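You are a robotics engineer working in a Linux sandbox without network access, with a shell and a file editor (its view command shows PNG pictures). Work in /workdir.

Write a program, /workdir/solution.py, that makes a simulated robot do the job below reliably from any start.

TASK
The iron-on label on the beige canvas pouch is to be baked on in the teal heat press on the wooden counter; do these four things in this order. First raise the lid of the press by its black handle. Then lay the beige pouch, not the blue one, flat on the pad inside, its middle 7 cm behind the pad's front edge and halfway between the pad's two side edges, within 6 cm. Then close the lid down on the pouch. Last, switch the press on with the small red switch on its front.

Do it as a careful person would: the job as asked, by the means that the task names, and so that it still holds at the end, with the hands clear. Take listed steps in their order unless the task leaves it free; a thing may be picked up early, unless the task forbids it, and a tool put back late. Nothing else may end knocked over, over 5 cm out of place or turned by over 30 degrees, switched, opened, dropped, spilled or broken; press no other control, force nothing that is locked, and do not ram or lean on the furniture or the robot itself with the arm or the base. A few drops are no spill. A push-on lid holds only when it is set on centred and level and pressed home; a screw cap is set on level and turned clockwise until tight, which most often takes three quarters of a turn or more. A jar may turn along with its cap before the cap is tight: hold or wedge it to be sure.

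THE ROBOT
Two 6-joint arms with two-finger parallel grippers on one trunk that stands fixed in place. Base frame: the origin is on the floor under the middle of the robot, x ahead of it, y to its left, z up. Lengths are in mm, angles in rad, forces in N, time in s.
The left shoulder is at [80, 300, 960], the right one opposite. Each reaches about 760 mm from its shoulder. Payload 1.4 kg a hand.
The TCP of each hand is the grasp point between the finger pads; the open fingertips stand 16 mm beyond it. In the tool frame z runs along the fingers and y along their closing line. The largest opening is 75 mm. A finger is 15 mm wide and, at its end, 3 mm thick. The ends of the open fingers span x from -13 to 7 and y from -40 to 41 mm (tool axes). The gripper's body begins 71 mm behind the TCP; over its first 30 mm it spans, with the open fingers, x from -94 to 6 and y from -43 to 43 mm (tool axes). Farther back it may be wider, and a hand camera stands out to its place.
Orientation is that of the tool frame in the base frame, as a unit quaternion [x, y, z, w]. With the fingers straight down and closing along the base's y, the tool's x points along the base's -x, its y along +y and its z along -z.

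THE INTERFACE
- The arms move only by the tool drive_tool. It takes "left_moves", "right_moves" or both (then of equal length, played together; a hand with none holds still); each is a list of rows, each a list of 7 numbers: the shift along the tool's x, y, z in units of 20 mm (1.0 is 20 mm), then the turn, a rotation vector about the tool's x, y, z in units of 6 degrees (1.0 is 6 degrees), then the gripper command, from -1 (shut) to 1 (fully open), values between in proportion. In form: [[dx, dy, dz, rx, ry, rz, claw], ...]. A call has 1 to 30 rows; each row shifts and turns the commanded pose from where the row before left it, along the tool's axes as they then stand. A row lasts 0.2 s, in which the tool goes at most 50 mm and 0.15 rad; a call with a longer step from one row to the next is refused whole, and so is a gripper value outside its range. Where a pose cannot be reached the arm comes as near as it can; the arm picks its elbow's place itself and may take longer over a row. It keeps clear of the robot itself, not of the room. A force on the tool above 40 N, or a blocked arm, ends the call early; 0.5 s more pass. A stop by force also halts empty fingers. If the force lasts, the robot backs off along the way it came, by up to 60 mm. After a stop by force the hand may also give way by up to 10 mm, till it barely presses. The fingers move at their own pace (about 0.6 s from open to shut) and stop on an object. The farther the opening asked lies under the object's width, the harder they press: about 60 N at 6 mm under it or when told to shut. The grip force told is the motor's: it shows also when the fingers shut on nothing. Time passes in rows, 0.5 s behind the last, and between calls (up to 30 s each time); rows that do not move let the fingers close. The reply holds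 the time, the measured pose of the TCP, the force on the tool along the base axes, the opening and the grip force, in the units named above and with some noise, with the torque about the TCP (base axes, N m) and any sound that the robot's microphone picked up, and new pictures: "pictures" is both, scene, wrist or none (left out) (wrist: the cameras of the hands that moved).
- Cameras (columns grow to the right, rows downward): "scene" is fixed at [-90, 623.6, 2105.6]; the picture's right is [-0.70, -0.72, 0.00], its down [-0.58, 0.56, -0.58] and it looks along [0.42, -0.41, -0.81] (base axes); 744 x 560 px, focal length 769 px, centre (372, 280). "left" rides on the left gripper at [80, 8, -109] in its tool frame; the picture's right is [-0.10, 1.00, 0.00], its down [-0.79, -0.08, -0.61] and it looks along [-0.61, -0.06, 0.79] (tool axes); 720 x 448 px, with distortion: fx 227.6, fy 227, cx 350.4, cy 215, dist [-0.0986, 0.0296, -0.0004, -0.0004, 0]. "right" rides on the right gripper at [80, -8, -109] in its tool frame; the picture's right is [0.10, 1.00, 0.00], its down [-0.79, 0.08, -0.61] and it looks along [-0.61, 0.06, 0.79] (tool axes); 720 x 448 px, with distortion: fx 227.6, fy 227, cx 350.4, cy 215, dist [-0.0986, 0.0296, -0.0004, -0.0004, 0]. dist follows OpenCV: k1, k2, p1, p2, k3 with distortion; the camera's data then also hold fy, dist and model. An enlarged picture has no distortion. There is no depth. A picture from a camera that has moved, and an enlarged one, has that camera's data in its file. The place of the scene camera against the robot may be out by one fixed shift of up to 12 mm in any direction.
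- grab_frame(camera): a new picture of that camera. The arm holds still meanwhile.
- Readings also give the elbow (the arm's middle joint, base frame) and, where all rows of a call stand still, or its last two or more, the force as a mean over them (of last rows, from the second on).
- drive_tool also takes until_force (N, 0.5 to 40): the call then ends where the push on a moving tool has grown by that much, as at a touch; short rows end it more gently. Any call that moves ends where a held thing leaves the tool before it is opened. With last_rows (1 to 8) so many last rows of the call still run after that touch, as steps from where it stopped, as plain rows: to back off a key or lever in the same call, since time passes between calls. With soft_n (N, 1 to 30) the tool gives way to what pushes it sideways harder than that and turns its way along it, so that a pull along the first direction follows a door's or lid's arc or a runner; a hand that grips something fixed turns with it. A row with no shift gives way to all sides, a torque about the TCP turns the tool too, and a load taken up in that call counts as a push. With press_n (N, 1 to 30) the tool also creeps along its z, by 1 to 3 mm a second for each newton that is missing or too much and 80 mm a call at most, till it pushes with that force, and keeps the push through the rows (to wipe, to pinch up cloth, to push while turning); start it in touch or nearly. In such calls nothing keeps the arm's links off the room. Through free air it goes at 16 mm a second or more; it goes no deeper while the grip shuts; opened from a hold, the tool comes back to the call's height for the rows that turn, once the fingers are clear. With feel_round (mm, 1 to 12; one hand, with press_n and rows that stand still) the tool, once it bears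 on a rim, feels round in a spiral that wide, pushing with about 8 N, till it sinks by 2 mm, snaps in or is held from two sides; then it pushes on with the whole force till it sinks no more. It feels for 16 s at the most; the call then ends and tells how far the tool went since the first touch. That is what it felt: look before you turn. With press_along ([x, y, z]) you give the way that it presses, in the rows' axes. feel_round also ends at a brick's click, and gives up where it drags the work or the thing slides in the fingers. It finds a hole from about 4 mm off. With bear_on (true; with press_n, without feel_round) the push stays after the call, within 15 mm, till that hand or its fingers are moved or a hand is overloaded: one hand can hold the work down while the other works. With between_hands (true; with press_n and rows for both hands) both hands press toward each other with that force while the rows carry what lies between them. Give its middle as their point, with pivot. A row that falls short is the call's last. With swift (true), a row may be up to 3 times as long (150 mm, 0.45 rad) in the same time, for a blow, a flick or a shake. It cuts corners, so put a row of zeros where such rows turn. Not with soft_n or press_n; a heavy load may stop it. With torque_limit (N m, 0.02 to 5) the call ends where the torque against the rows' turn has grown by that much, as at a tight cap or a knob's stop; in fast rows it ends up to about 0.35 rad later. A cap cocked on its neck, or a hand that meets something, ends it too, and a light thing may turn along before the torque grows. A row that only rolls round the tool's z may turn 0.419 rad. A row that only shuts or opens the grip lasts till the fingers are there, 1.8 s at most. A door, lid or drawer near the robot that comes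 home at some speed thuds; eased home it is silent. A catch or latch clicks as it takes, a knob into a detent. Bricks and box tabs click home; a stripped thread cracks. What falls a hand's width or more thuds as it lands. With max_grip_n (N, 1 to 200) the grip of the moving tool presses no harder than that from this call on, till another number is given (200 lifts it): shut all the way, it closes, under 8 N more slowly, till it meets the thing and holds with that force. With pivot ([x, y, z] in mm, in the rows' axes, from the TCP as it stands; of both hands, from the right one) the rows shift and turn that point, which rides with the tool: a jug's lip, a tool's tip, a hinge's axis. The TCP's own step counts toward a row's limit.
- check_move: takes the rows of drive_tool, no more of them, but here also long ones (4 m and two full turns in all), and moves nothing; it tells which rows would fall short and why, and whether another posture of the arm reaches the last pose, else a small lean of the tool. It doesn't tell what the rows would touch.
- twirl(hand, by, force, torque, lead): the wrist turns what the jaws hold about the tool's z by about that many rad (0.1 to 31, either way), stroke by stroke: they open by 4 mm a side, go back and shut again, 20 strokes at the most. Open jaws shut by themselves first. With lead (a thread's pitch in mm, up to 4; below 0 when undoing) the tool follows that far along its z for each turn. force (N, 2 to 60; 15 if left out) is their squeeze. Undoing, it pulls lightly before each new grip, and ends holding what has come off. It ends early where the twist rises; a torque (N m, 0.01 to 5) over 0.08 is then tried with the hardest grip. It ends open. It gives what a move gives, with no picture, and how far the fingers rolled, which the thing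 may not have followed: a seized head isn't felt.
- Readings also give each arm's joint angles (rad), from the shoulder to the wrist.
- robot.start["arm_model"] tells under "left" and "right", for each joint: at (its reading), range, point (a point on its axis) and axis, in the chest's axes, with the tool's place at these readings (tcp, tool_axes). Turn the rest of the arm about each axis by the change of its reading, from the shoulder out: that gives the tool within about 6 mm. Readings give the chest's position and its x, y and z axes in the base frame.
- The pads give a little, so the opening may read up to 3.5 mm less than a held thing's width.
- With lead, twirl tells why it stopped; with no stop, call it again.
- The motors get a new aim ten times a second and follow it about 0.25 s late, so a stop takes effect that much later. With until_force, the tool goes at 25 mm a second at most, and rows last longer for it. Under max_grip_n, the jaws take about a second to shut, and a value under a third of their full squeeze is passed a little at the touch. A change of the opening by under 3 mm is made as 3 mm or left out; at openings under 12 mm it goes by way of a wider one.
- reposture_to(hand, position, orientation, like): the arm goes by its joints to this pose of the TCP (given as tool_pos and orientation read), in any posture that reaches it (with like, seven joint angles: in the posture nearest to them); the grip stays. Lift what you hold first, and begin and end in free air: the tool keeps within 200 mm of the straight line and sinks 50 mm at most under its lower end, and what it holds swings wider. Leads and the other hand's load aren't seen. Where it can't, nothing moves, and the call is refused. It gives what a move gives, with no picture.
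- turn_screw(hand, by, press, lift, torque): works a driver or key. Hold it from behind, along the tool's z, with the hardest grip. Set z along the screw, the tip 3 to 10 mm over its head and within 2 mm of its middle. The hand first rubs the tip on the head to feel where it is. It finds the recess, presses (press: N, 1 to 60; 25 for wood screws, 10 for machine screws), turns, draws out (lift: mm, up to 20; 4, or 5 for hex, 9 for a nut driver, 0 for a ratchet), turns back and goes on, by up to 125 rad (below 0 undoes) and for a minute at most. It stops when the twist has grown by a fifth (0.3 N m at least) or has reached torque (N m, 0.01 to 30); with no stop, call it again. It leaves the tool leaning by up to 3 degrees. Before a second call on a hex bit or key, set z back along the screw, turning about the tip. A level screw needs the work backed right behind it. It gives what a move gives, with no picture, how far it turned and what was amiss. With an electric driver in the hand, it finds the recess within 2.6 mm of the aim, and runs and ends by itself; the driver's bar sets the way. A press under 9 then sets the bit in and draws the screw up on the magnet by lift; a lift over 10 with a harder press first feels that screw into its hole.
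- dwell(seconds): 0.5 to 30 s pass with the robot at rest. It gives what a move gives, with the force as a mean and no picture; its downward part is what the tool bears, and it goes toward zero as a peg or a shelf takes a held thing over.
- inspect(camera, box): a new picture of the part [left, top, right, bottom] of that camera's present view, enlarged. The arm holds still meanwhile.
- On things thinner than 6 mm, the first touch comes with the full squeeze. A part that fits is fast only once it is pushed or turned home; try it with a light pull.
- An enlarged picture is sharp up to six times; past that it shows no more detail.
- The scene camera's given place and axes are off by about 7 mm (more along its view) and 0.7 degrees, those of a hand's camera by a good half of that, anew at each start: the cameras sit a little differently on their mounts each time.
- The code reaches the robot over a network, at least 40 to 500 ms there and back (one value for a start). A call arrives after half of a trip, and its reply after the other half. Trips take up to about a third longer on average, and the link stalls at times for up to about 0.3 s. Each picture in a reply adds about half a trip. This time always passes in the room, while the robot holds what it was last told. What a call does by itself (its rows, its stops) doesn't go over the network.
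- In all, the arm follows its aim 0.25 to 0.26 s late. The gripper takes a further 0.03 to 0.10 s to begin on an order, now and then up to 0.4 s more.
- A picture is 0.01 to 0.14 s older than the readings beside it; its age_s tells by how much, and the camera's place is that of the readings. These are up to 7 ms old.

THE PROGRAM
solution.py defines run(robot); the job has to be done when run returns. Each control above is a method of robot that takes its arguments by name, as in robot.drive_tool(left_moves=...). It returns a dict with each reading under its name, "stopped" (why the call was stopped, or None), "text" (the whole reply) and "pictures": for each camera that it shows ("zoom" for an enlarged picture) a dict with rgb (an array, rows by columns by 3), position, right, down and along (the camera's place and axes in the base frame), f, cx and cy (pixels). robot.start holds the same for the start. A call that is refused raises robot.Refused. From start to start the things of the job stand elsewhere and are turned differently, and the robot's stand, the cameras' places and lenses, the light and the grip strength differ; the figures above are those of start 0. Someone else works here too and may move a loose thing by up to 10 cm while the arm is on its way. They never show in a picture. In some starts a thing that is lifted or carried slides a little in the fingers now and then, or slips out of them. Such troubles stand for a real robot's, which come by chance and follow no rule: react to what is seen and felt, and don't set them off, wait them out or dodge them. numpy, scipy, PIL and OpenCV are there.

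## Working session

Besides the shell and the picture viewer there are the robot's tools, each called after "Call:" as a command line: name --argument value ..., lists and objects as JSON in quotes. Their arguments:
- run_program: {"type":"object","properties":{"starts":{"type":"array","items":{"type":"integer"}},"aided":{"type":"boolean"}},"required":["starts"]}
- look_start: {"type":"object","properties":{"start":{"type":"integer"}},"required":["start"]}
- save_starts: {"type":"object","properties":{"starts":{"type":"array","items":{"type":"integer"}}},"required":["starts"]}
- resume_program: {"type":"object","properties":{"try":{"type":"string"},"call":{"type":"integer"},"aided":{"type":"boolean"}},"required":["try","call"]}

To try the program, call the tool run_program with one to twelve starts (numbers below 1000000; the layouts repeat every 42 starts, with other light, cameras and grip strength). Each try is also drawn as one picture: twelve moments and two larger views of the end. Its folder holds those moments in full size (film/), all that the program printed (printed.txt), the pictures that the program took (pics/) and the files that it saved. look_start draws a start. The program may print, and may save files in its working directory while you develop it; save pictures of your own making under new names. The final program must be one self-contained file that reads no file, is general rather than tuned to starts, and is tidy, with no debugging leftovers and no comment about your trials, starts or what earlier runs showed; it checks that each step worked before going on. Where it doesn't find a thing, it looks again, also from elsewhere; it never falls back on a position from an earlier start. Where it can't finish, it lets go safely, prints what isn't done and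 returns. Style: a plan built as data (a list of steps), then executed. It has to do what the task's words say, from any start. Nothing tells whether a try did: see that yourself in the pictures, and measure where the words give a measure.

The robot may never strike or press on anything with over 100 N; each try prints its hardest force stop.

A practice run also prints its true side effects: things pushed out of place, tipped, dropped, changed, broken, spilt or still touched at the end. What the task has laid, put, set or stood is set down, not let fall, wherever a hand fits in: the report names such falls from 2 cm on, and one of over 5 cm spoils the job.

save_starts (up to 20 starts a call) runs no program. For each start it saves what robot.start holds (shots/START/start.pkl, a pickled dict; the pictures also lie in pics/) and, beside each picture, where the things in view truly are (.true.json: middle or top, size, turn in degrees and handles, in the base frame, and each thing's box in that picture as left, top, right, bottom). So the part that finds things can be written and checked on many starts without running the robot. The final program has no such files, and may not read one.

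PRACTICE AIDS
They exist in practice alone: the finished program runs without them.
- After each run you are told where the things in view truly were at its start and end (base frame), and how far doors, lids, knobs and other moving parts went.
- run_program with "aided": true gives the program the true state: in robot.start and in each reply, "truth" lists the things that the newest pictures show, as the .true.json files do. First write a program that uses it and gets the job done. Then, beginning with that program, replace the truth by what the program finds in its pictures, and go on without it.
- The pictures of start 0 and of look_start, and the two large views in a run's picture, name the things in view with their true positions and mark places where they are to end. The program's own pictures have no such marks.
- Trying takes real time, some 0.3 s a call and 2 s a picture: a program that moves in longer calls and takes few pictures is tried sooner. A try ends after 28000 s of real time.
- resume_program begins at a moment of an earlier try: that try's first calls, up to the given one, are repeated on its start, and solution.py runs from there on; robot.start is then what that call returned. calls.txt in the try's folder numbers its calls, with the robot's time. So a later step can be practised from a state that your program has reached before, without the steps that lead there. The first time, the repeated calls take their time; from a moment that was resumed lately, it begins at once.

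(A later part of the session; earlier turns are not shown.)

Call:
run_program --starts '[200,201,202,203,204,205,206,207,208,209,210,218]'

```text
start 200: the program ran to its end; ended at 263 s after 120 calls; force stops 0; side effects: none; picture: runs/034_start200/film.png
truly, at the start (base frame, mm): heat press lid middle [706.0, 300.0, 957.0], turned to -0.0 degrees (shut 0.0, open 55.0); canvas pouch middle [592.0, -4.0, 853.0], turned -130.0 degrees; heat press power switch middle [539.0, 180.0, 874.0], turned to -0.0 degrees (shut 0.0, open 40.0); heat press heat dial middle [540.0, 250.0, 882.0], turned to 0.0 degrees (shut 0.0, open 180.0); creased cotton square middle [680.0, -360.0, 865.0], its own corners [[552.0, -235.0, 867.0], [551.0, -483.0, 864.0], [809.0, -482.0, 865.0], [810.0, -235.0, 864.0]], 99% lying open; wool pressing mat middle [680.0, -360.0, 856.0], turned -90.0 degrees; tumble dryer start button middle [504.0, 565.0, 760.0], slid to -0.0 (shut 0.0, open 2.0); tumble dryer power button middle [504.0, 670.0, 760.0], slid to -0.0 (shut 0.0, open 2.0); heat press middle [755.0, 300.0, 910.0], turned -90.0 degrees
truly, at the end (base frame, mm): heat press lid middle [706.0, 300.0, 958.0], turned to 0.3 degrees (shut 0.0, open 55.0); canvas pouch middle [650.0, 301.0, 928.0], turned -102.0 degrees; heat press power switch middle [539.0, 180.0, 882.0], turned to 40.0 degrees (shut 0.0, open 40.0); heat press heat dial middle [540.0, 250.0, 882.0], turned to 0.0 degrees (shut 0.0, open 180.0)
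truly, parts that move: heat press lid turns from 0 (shut) to 55 (open) degrees: -0 at the start, -0 to 51.8 on the way, 0.3 at the end; heat press power switch turns from 0 (shut) to 40 (open) degrees: -0 at the start, -0 to 40 on the way, 40 at the end; heat press heat dial turns from 0 (shut) to 180 (open) degrees: 0 at the start, 0 to 0 on the way, 0 at the end; tumble dryer start button slides from 0 (shut) to 2 (open) mm: -0 at the start, -0 to -0 on the way, -0 at the end; tumble dryer power button slides from 0 (shut) to 2 (open) mm: -0 at the start, -0 to -0 on the way, -0 at the end; pressing bench top left drawer slides from 0 (shut) to 353 (open) mm: 0 at the start, 0 to 0 on the way, 0 at the end
all steps are done

start 201: the program ran to its end; ended at 263 s after 117 calls; force stops 0; side effects: none; picture: runs/034_start201/film.png
truly, at the start (base frame, mm): heat press lid middle [706.0, 300.0, 957.0], turned to -0.0 degrees (shut 0.0, open 55.0); canvas pouch middle [589.0, -5.0, 853.0], turned -72.0 degrees; heat press power switch middle [539.0, 180.0, 874.0], turned to -0.0 degrees (shut 0.0, open 40.0); heat press heat dial middle [540.0, 250.0, 882.0], turned to 0.0 degrees (shut 0.0, open 180.0); creased cotton square middle [680.0, -360.0, 865.0], its own corners [[552.0, -235.0, 867.0], [551.0, -483.0, 864.0], [809.0, -482.0, 865.0], [810.0, -235.0, 864.0]], 99% lying open; wool pressing mat middle [680.0, -360.0, 856.0], turned -90.0 degrees; tumble dryer start button middle [504.0, 565.0, 760.0], slid to -0.0 (shut 0.0, open 2.0); tumble dryer power button middle [504.0, 670.0, 760.0], slid to -0.0 (shut 0.0, open 2.0)
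truly, at the end (base frame, mm): heat press lid middle [706.0, 300.0, 958.0], turned to 0.3 degrees (shut 0.0, open 55.0); canvas pouch middle [637.0, 302.0, 928.0], turned -13.0 degrees; heat press power switch middle [539.0, 180.0, 882.0], turned to 40.0 degrees (shut 0.0, open 40.0); heat press heat dial middle [540.0, 250.0, 882.0], turned to 0.0 degrees (shut 0.0, open 180.0)
truly, parts that move: heat press lid turns from 0 (shut) to 55 (open) degrees: -0 at the start, -0 to 52.1 on the way, 0.3 at the end; heat press power switch turns from 0 (shut) to 40 (open) degrees: -0 at the start, -0 to 40 on the way, 40 at the end; heat press heat dial turns from 0 (shut) to 180 (open) degrees: 0 at the start, 0 to 0 on the way, 0 at the end; tumble dryer start button slides from 0 (shut) to 2 (open) mm: -0 at the start, -0 to -0 on the way, -0 at the end; tumble dryer power button slides from 0 (shut) to 2 (open) mm: -0 at the start, -0 to -0 on the way, -0 at the end; pressing bench top left drawer slides from 0 (shut) to 353 (open) mm: 0 at the start, 0 to 0 on the way, 0 at the end; kettle switch turns from 0 (shut) to 14 (open) degrees: 0 at the start, 0 to 0 on the way, 0 at the end
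all steps are done

start 202: the program ran to its end; ended at 260 s after 111 calls; force stops 0; side effects: none; picture: runs/034_start202/film.png
truly, at the start (base frame, mm): heat press lid middle [706.0, 200.0, 957.0], turned to -0.0 degrees (shut 0.0, open 55.0); canvas pouch middle [647.0, -112.0, 853.0], turned -162.0 degrees; heat press power switch middle [539.0, 80.0, 874.0], turned to -0.0 degrees (shut 0.0, open 40.0); heat press heat dial middle [540.0, 150.0, 882.0], turned to 0.0 degrees (shut 0.0, open 180.0); tumble dryer start button middle [504.0, 465.0, 760.0], slid to -0.0 (shut 0.0, open 2.0); creased cotton square middle [680.0, -460.0, 865.0], its own corners [[552.0, -335.0, 867.0], [551.0, -583.0, 864.0], [809.0, -582.0, 865.0], [810.0, -335.0, 864.0]], 99% lying open; wool pressing mat middle [680.0, -460.0, 856.0], turned -90.0 degrees; tumble dryer power button middle [504.0, 570.0, 760.0], slid to -0.0 (shut 0.0, open 2.0); mug middle [650.0, 520.0, 897.0], turned -90.0 degrees
truly, at the end (base frame, mm): heat press lid middle [706.0, 200.0, 958.0], turned to 0.2 degrees (shut 0.0, open 55.0); canvas pouch middle [623.0, 204.0, 928.0], turned -141.0 degrees; heat press power switch middle [539.0, 80.0, 882.0], turned to 40.0 degrees (shut 0.0, open 40.0); tumble dryer start button middle [504.0, 465.0, 760.0], slid to -0.0 (shut 0.0, open 2.0)
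truly, parts that move: heat press lid turns from 0 (shut) to 55 (open) degrees: -0 at the start, -0 to 51 on the way, 0.2 at the end; heat press power switch turns from 0 (shut) to 40 (open) degrees: -0 at the start, -0 to 40 on the way, 40 at the end; heat press heat dial turns from 0 (shut) to 180 (open) degrees: 0 at the start, 0 to 0 on the way, 0 at the end; tumble dryer start button slides from 0 (shut) to 2 (open) mm: -0 at the start, -0 to -0 on the way, -0 at the end; tumble dryer power button slides from 0 (shut) to 2 (open) mm: -0 at the start, -0 to -0 on the way, -0 at the end; pressing bench top left drawer slides from 0 (shut) to 353 (open) mm: 0 at the start, 0 to 0 on the way, 0 at the end; kettle switch turns from 0 (shut) to 14 (open) degrees: 0 at the start, 0 to 0 on the way, 0 at the end
all steps are done

start 203: the program ran to its end; ended at 283 s after 126 calls; force stops 0; side effects: none; picture: runs/034_start203/film.png
truly, at the start (base frame, mm): heat press lid middle [706.0, 200.0, 957.0], turned to -0.0 degrees (shut 0.0, open 55.0); canvas pouch middle [626.0, -97.0, 853.0], turned 127.0 degrees; heat press power switch middle [539.0, 80.0, 874.0], turned to -0.0 degrees (shut 0.0, open 40.0); heat press heat dial middle [540.0, 150.0, 882.0], turned to 0.0 degrees (shut 0.0, open 180.0); tumble dryer start button middle [504.0, 465.0, 760.0], slid to -0.0 (shut 0.0, open 2.0); creased cotton square middle [680.0, -460.0, 865.0], its own corners [[552.0, -335.0, 867.0], [551.0, -583.0, 864.0], [809.0, -582.0, 865.0], [810.0, -335.0, 864.0]], 99% lying open; wool pressing mat middle [680.0, -460.0, 856.0], turned -90.0 degrees; tumble dryer power button middle [504.0, 570.0, 760.0], slid to -0.0 (shut 0.0, open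 2.0); mug middle [650.0, 520.0, 897.0], turned -90.0 degrees
truly, at the end (base frame, mm): heat press lid middle [706.0, 200.0, 958.0], turned to 0.3 degrees (shut 0.0, open 55.0); canvas pouch middle [636.0, 199.0, 928.0], turned 144.0 degrees; heat press power switch middle [539.0, 80.0, 882.0], turned to 40.0 degrees (shut 0.0, open 40.0)
truly, parts that move: heat press lid turns from 0 (shut) to 55 (open) degrees: -0 at the start, -0 to 52 on the way, 0.3 at the end; heat press power switch turns from 0 (shut) to 40 (open) degrees: -0 at the start, -0 to 40 on the way, 40 at the end; heat press heat dial turns from 0 (shut) to 180 (open) degrees: 0 at the start, 0 to 0 on the way, 0 at the end; tumble dryer start button slides from 0 (shut) to 2 (open) mm: -0 at the start, -0 to -0 on the way, -0 at the end; tumble dryer power button slides from 0 (shut) to 2 (open) mm: -0 at the start, -0 to -0 on the way, -0 at the end; pressing bench top left drawer slides from 0 (shut) to 353 (open) mm: 0 at the start, 0 to 0 on the way, 0 at the end; kettle switch turns from 0 (shut) to 14 (open) degrees: 0 at the start, 0 to 0 on the way, 0 at the end; tumble dryer program dial turns from 0 (shut) to 315 (open) degrees: -0 at the start, -0 to -0 on the way, -0 at the end
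lay the beige pouch on the pad: the pouch has been moved; looking again
all steps are done

start 204: the program ran to its end; ended at 263 s after 120 calls; force stops 0; side effects: none; picture: runs/034_start204/film.png
truly, at the start (base frame, mm): heat press lid middle [706.0, 250.0, 957.0], turned to -0.0 degrees (shut 0.0, open 55.0); canvas pouch middle [644.0, -65.0, 853.0], turned -172.0 degrees; heat press power switch middle [539.0, 130.0, 874.0], turned to -0.0 degrees (shut 0.0, open 40.0); heat press heat dial middle [540.0, 200.0, 882.0], turned to 0.0 degrees (shut 0.0, open 180.0); creased cotton square middle [680.0, -410.0, 865.0], its own corners [[552.0, -285.0, 867.0], [551.0, -533.0, 864.0], [809.0, -532.0, 865.0], [810.0, -285.0, 864.0]], 99% lying open; wool pressing mat middle [680.0, -410.0, 856.0], turned -90.0 degrees; tumble dryer start button middle [504.0, 515.0, 760.0], slid to -0.0 (shut 0.0, open 2.0); tumble dryer power button middle [504.0, 620.0, 760.0], slid to -0.0 (shut 0.0, open 2.0); mug middle [650.0, 570.0, 897.0], turned -90.0 degrees
truly, at the end (base frame, mm): heat press lid middle [706.0, 250.0, 958.0], turned to 0.3 degrees (shut 0.0, open 55.0); canvas pouch middle [654.0, 247.0, 928.0], turned -136.0 degrees; heat press power switch middle [539.0, 130.0, 882.0], turned to 40.0 degrees (shut 0.0, open 40.0)
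truly, parts that move: heat press lid turns from 0 (shut) to 55 (open) degrees: -0 at the start, -0 to 51.6 on the way, 0.3 at the end; heat press power switch turns from 0 (shut) to 40 (open) degrees: -0 at the start, -0 to 40 on the way, 40 at the end; heat press heat dial turns from 0 (shut) to 180 (open) degrees: 0 at the start, 0 to 0 on the way, 0 at the end; tumble dryer start button slides from 0 (shut) to 2 (open) mm: -0 at the start, -0 to -0 on the way, -0 at the end; tumble dryer power button slides from 0 (shut) to 2 (open) mm: -0 at the start, -0 to -0 on the way, -0 at the end; pressing bench top left drawer slides from 0 (shut) to 353 (open) mm: 0 at the start, 0 to 0 on the way, 0 at the end
all steps are done

start 205: the program ran to its end; ended at 311 s after 136 calls; force stops 0; side effects: none; picture: runs/034_start205/film.png
truly, at the start (base frame, mm): heat press lid middle [706.0, 150.0, 957.0], turned to -0.0 degrees (shut 0.0, open 55.0); canvas pouch middle [655.0, -154.0, 853.0], turned 92.0 degrees; heat press power switch middle [539.0, 30.0, 874.0], turned to -0.0 degrees (shut 0.0, open 40.0); tumble dryer start button middle [504.0, 415.0, 760.0], slid to -0.0 (shut 0.0, open 2.0); heat press heat dial middle [540.0, 100.0, 882.0], turned to 0.0 degrees (shut 0.0, open 180.0); tumble dryer power button middle [504.0, 520.0, 760.0], slid to -0.0 (shut 0.0, open 2.0); mug middle [650.0, 470.0, 897.0], turned -90.0 degrees; creased cotton square middle [680.0, -510.0, 865.0], its own corners [[552.0, -385.0, 867.0], [551.0, -633.0, 864.0], [809.0, -632.0, 865.0], [810.0, -385.0, 864.0]], 99% lying open; wool pressing mat middle [680.0, -510.0, 856.0], turned -90.0 degrees; heat press middle [755.0, 150.0, 910.0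], turned -90.0 degrees; tumble dryer program dial middle [496.0, 675.0, 776.0], turned to -0.0 degrees (shut 0.0, open 315.0); kettle switch middle [803.0, 483.0, 888.0], turned to 0.0 degrees (shut 0.0, open 14.0)
truly, at the end (base frame, mm): heat press lid middle [706.0, 150.0, 958.0], turned to 0.3 degrees (shut 0.0, open 55.0); canvas pouch middle [654.0, 144.0, 928.0], turned 114.0 degrees; heat press power switch middle [539.0, 30.0, 882.0], turned to 40.0 degrees (shut 0.0, open 40.0); tumble dryer program dial middle [496.0, 675.0, 776.0], turned to -0.0 degrees (shut 0.0, open 315.0)
truly, parts that move: heat press lid turns from 0 (shut) to 55 (open) degrees: -0 at the start, -0 to 49.5 on the way, 0.3 at the end; heat press power switch turns from 0 (shut) to 40 (open) degrees: -0 at the start, -0 to 40 on the way, 40 at the end; tumble dryer start button slides from 0 (shut) to 2 (open) mm: -0 at the start, -0 to -0 on the way, -0 at the end; heat press heat dial turns from 0 (shut) to 180 (open) degrees: 0 at the start, 0 to 0 on the way, 0 at the end; tumble dryer power button slides from 0 (shut) to 2 (open) mm: -0 at the start, -0 to -0 on the way, -0 at the end; tumble dryer program dial turns from 0 (shut) to 315 (open) degrees: -0 at the start, -0 to -0 on the way, -0 at the end; kettle switch turns from 0 (shut) to 14 (open) degrees: 0 at the start, 0 to 0 on the way, 0 at the end; pressing bench top left drawer slides from 0 (shut) to 353 (open) mm: 0 at the start, 0 to 0 on the way, 0 at the end
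lay the beige pouch on the pad: the pouch has been moved; looking again
all steps are done

start 206: the program ran to its end; ended at 261 s after 113 calls; force stops 0; side effects: none; picture: runs/034_start206/film.png
truly, at the start (base frame, mm): heat press lid middle [706.0, 200.0, 957.0], turned to -0.0 degrees (shut 0.0, open 55.0); canvas pouch middle [573.0, -104.0, 853.0], turned 33.0 degrees; heat press power switch middle [539.0, 80.0, 874.0], turned to -0.0 degrees (shut 0.0, open 40.0); heat press heat dial middle [540.0, 150.0, 882.0], turned to 0.0 degrees (shut 0.0, open 180.0); tumble dryer start button middle [504.0, 465.0, 760.0], slid to -0.0 (shut 0.0, open 2.0); creased cotton square middle [680.0, -460.0, 865.0], its own corners [[552.0, -335.0, 867.0], [551.0, -583.0, 864.0], [809.0, -582.0, 865.0], [810.0, -335.0, 864.0]], 99% lying open; wool pressing mat middle [680.0, -460.0, 856.0], turned -90.0 degrees; tumble dryer power button middle [504.0, 570.0, 760.0], slid to -0.0 (shut 0.0, open 2.0); mug middle [650.0, 520.0, 897.0], turned -90.0 degrees
truly, at the end (base frame, mm): heat press lid middle [706.0, 200.0, 958.0], turned to 0.3 degrees (shut 0.0, open 55.0); canvas pouch middle [631.0, 197.0, 928.0], turned 58.0 degrees; heat press power switch middle [539.0, 80.0, 882.0], turned to 40.0 degrees (shut 0.0, open 40.0); tumble dryer power button middle [504.0, 570.0, 760.0], slid to -0.0 (shut 0.0, open 2.0); tumble dryer start button middle [504.0, 465.0, 760.0], slid to -0.0 (shut 0.0, open 2.0)
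truly, parts that move: heat press lid turns from 0 (shut) to 55 (open) degrees: -0 at the start, -0 to 52.2 on the way, 0.3 at the end; heat press power switch turns from 0 (shut) to 40 (open) degrees: -0 at the start, -0 to 40 on the way, 40 at the end; heat press heat dial turns from 0 (shut) to 180 (open) degrees: 0 at the start, 0 to 0 on the way, 0 at the end; tumble dryer start button slides from 0 (shut) to 2 (open) mm: -0 at the start, -0 to -0 on the way, -0 at the end; tumble dryer power button slides from 0 (shut) to 2 (open) mm: -0 at the start, -0 to -0 on the way, -0 at the end; pressing bench top left drawer slides from 0 (shut) to 353 (open) mm: 0 at the start, 0 to 0 on the way, 0 at the end; kettle switch turns from 0 (shut) to 14 (open) degrees: 0 at the start, 0 to 0 on the way, 0 at the end
all steps are done

start 207: the program ran to its end; ended at 280 s after 108 calls; force stops 0; side effects: none; picture: runs/034_start207/film.png
truly, at the start (base frame, mm): heat press lid middle [706.0, 200.0, 957.0], turned to -0.0 degrees (shut 0.0, open 55.0); canvas pouch middle [654.0, -110.0, 853.0], turned -164.0 degrees; heat press power switch middle [539.0, 80.0, 874.0], turned to -0.0 degrees (shut 0.0, open 40.0); heat press heat dial middle [540.0, 150.0, 882.0], turned to 0.0 degrees (shut 0.0, open 180.0); tumble dryer start button middle [504.0, 465.0, 760.0], slid to -0.0 (shut 0.0, open 2.0); creased cotton square middle [680.0, -460.0, 865.0], its own corners [[552.0, -335.0, 867.0], [551.0, -583.0, 864.0], [809.0, -582.0, 865.0], [810.0, -335.0, 864.0]], 99% lying open; wool pressing mat middle [680.0, -460.0, 856.0], turned -90.0 degrees; tumble dryer power button middle [504.0, 570.0, 760.0], slid to -0.0 (shut 0.0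, open 2.0); mug middle [650.0, 520.0, 897.0], turned -90.0 degrees
truly, at the end (base frame, mm): heat press lid middle [706.0, 200.0, 958.0], turned to 0.3 degrees (shut 0.0, open 55.0); canvas pouch middle [626.0, 199.0, 928.0], turned -143.0 degrees; heat press power switch middle [539.0, 80.0, 882.0], turned to 40.0 degrees (shut 0.0, open 40.0)
truly, parts that move: heat press lid turns from 0 (shut) to 55 (open) degrees: -0 at the start, -0 to 51.7 on the way, 0.3 at the end; heat press power switch turns from 0 (shut) to 40 (open) degrees: -0 at the start, -0 to 40 on the way, 40 at the end; heat press heat dial turns from 0 (shut) to 180 (open) degrees: 0 at the start, 0 to 0 on the way, 0 at the end; tumble dryer start button slides from 0 (shut) to 2 (open) mm: -0 at the start, -0 to -0 on the way, -0 at the end; tumble dryer power button slides from 0 (shut) to 2 (open) mm: -0 at the start, -0 to -0 on the way, -0 at the end; pressing bench top left drawer slides from 0 (shut) to 353 (open) mm: 0 at the start, 0 to 0 on the way, 0 at the end; kettle switch turns from 0 (shut) to 14 (open) degrees: 0 at the start, 0 to 0 on the way, 0 at the end
all steps are done

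start 208: the program ran to its end; ended at 272 s after 118 calls; force stops 0; side effects: none; picture: runs/034_start208/film.png
truly, at the start (base frame, mm): heat press lid middle [706.0, 200.0, 957.0], turned to -0.0 degrees (shut 0.0, open 55.0); canvas pouch middle [610.0, -82.0, 853.0], turned -132.0 degrees; heat press power switch middle [539.0, 80.0, 874.0], turned to -0.0 degrees (shut 0.0, open 40.0); heat press heat dial middle [540.0, 150.0, 882.0], turned to 0.0 degrees (shut 0.0, open 180.0); tumble dryer start button middle [504.0, 465.0, 760.0], slid to -0.0 (shut 0.0, open 2.0); creased cotton square middle [680.0, -460.0, 865.0], its own corners [[552.0, -335.0, 867.0], [551.0, -583.0, 864.0], [809.0, -582.0, 865.0], [810.0, -335.0, 864.0]], 99% lying open; wool pressing mat middle [680.0, -460.0, 856.0], turned -90.0 degrees; tumble dryer power button middle [504.0, 570.0, 760.0], slid to -0.0 (shut 0.0, open 2.0); mug middle [650.0, 520.0, 897.0], turned -90.0 degrees
truly, at the end (base frame, mm): heat press lid middle [706.0, 200.0, 958.0], turned to 0.3 degrees (shut 0.0, open 55.0); canvas pouch middle [627.0, 201.0, 928.0], turned -108.0 degrees; heat press power switch middle [539.0, 80.0, 882.0], turned to 40.0 degrees (shut 0.0, open 40.0); tumble dryer program dial middle [496.0, 725.0, 776.0], turned to -0.0 degrees (shut 0.0, open 315.0); mug middle [650.0, 520.0, 897.0], turned -90.0 degrees
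truly, parts that move: heat press lid turns from 0 (shut) to 55 (open) degrees: -0 at the start, -0 to 51.3 on the way, 0.3 at the end; heat press power switch turns from 0 (shut) to 40 (open) degrees: -0 at the start, -0 to 40 on the way, 40 at the end; heat press heat dial turns from 0 (shut) to 180 (open) degrees: 0 at the start, 0 to 0 on the way, 0 at the end; tumble dryer start button slides from 0 (shut) to 2 (open) mm: -0 at the start, -0 to -0 on the way, -0 at the end; tumble dryer power button slides from 0 (shut) to 2 (open) mm: -0 at the start, -0 to -0 on the way, -0 at the end; pressing bench top left drawer slides from 0 (shut) to 353 (open) mm: 0 at the start, 0 to 0 on the way, 0 at the end; kettle switch turns from 0 (shut) to 14 (open) degrees: 0 at the start, 0 to 0 on the way, 0 at the end; tumble dryer program dial turns from 0 (shut) to 315 (open) degrees: -0 at the start, -0 to -0 on the way, -0 at the end
all steps are done

start 209: the program ran to its end; ended at 299 s after 122 calls; force stops 0; side effects: none; picture: runs/034_start209/film.png
truly, at the start (base frame, mm): heat press lid middle [706.0, 200.0, 957.0], turned to -0.0 degrees (shut 0.0, open 55.0); canvas pouch middle [568.0, -106.0, 853.0], turned -58.0 degrees; heat press power switch middle [539.0, 80.0, 874.0], turned to -0.0 degrees (shut 0.0, open 40.0); heat press heat dial middle [540.0, 150.0, 882.0], turned to 0.0 degrees (shut 0.0, open 180.0); tumble dryer start button middle [504.0, 465.0, 760.0], slid to -0.0 (shut 0.0, open 2.0); tumble dryer power button middle [504.0, 570.0, 760.0], slid to -0.0 (shut 0.0, open 2.0); creased cotton square middle [680.0, -460.0, 865.0], its own corners [[552.0, -335.0, 867.0], [551.0, -583.0, 864.0], [809.0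, -582.0, 865.0], [810.0, -335.0, 864.0]], 99% lying open; wool pressing mat middle [680.0, -460.0, 856.0], turned -90.0 degrees; mug middle [650.0, 520.0, 897.0], turned -90.0 degrees; heat press middle [755.0, 200.0, 910.0], turned -90.0 degrees; tumble dryer program dial middle [496.0, 725.0, 776.0], turned to -0.0 degrees (shut 0.0, open 315.0)
truly, at the end (base frame, mm): heat press lid middle [706.0, 200.0, 958.0], turned to 0.2 degrees (shut 0.0, open 55.0); canvas pouch middle [629.0, 200.0, 928.0], turned -22.0 degrees; heat press power switch middle [539.0, 80.0, 882.0], turned to 40.0 degrees (shut 0.0, open 40.0)
truly, parts that move: heat press lid turns from 0 (shut) to 55 (open) degrees: -0 at the start, -0 to 49.8 on the way, 0.2 at the end; heat press power switch turns from 0 (shut) to 40 (open) degrees: -0 at the start, -0 to 40 on the way, 40 at the end; heat press heat dial turns from 0 (shut) to 180 (open) degrees: 0 at the start, 0 to 0 on the way, 0 at the end; tumble dryer start button slides from 0 (shut) to 2 (open) mm: -0 at the start, -0 to -0 on the way, -0 at the end; tumble dryer power button slides from 0 (shut) to 2 (open) mm: -0 at the start, -0 to -0 on the way, -0 at the end; tumble dryer program dial turns from 0 (shut) to 315 (open) degrees: -0 at the start, -0 to -0 on the way, -0 at the end; kettle switch turns from 0 (shut) to 14 (open) degrees: 0 at the start, 0 to 0 on the way, 0 at the end; pressing bench top left drawer slides from 0 (shut) to 353 (open) mm: 0 at the start, 0 to 0 on the way, 0 at the end
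all steps are done

start 210: the program ran to its end; ended at 270 s after 108 calls; force stops 0; side effects: none; picture: runs/034_start210/film.png
truly, at the start (base frame, mm): heat press lid middle [706.0, 200.0, 957.0], turned to -0.0 degrees (shut 0.0, open 55.0); canvas pouch middle [573.0, -89.0, 853.0], turned 12.0 degrees; heat press power switch middle [539.0, 80.0, 874.0], turned to -0.0 degrees (shut 0.0, open 40.0); heat press heat dial middle [540.0, 150.0, 882.0], turned to 0.0 degrees (shut 0.0, open 180.0); tumble dryer start button middle [504.0, 465.0, 760.0], slid to -0.0 (shut 0.0, open 2.0); creased cotton square middle [680.0, -460.0, 865.0], its own corners [[552.0, -335.0, 867.0], [551.0, -583.0, 864.0], [809.0, -582.0, 865.0], [810.0, -335.0, 864.0]], 99% lying open; wool pressing mat middle [680.0, -460.0, 856.0], turned -90.0 degrees; tumble dryer power button middle [504.0, 570.0, 760.0], slid to -0.0 (shut 0.0, open 2.0); mug middle [650.0, 520.0, 897.0], turned -90.0 degrees
truly, at the end (base frame, mm): heat press lid middle [706.0, 200.0, 958.0], turned to 0.2 degrees (shut 0.0, open 55.0); canvas pouch middle [635.0, 203.0, 928.0], turned 33.0 degrees; heat press power switch middle [539.0, 80.0, 882.0], turned to 40.0 degrees (shut 0.0, open 40.0)
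truly, parts that move: heat press lid turns from 0 (shut) to 55 (open) degrees: -0 at the start, -0 to 51.4 on the way, 0.2 at the end; heat press power switch turns from 0 (shut) to 40 (open) degrees: -0 at the start, -0 to 40 on the way, 40 at the end; heat press heat dial turns from 0 (shut) to 180 (open) degrees: 0 at the start, 0 to 0 on the way, 0 at the end; tumble dryer start button slides from 0 (shut) to 2 (open) mm: -0 at the start, -0 to -0 on the way, -0 at the end; tumble dryer power button slides from 0 (shut) to 2 (open) mm: -0 at the start, -0 to -0 on the way, -0 at the end; pressing bench top left drawer slides from 0 (shut) to 353 (open) mm: 0 at the start, 0 to 0 on the way, 0 at the end; kettle switch turns from 0 (shut) to 14 (open) degrees: 0 at the start, 0 to 0 on the way, 0 at the end
all steps are done

start 218: the program ran to its end; ended at 267 s after 106 calls; force stops 0; side effects: none; picture: runs/034_start218/film.png
truly, at the start (base frame, mm): heat press lid middle [676.0, -323.0, 957.0], turned to -0.0 degrees (shut 0.0, open 55.0); canvas pouch middle [395.0, -467.0, 853.0], turned 82.0 degrees; heat press power switch middle [473.0, -289.0, 874.0], turned to -0.0 degrees (shut 0.0, open 40.0); heat press heat dial middle [523.0, -241.0, 882.0], turned to 0.0 degrees (shut 0.0, open 180.0); pressing bench top left drawer middle [610.0, -440.0, 650.0], slid to 0.0 (shut 0.0, open 353.0); heat press middle [711.0, -357.0, 910.0], turned -135.0 degrees
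truly, at the end (base frame, mm): heat press lid middle [676.0, -322.0, 958.0], turned to 0.3 degrees (shut 0.0, open 55.0); canvas pouch middle [636.0, -281.0, 928.0], turned 111.0 degrees; heat press pad top [672.0, -318.0, 925.0], turned -135.0 degrees; heat press power switch middle [473.0, -289.0, 882.0], turned to 40.0 degrees (shut 0.0, open 40.0); creased cotton square middle [191.0, -771.0, 865.0], its own corners [[188.0, -592.0, 867.0], [13.0, -767.0, 864.0], [196.0, -949.0, 865.0], [371.0, -774.0, 864.0]], 99% lying open; wool pressing mat middle [191.0, -771.0, 856.0], turned -135.0 degrees
truly, parts that move: heat press lid turns from 0 (shut) to 55 (open) degrees: -0 at the start, -0 to 51.2 on the way, 0.3 at the end; heat press power switch turns from 0 (shut) to 40 (open) degrees: -0 at the start, -0 to 40 on the way, 40 at the end; heat press heat dial turns from 0 (shut) to 180 (open) degrees: 0 at the start, 0 to 0 on the way, 0 at the end; pressing bench top left drawer slides from 0 (shut) to 353 (open) mm: 0 at the start, 0 to 0 on the way, 0 at the end
all steps are done
```

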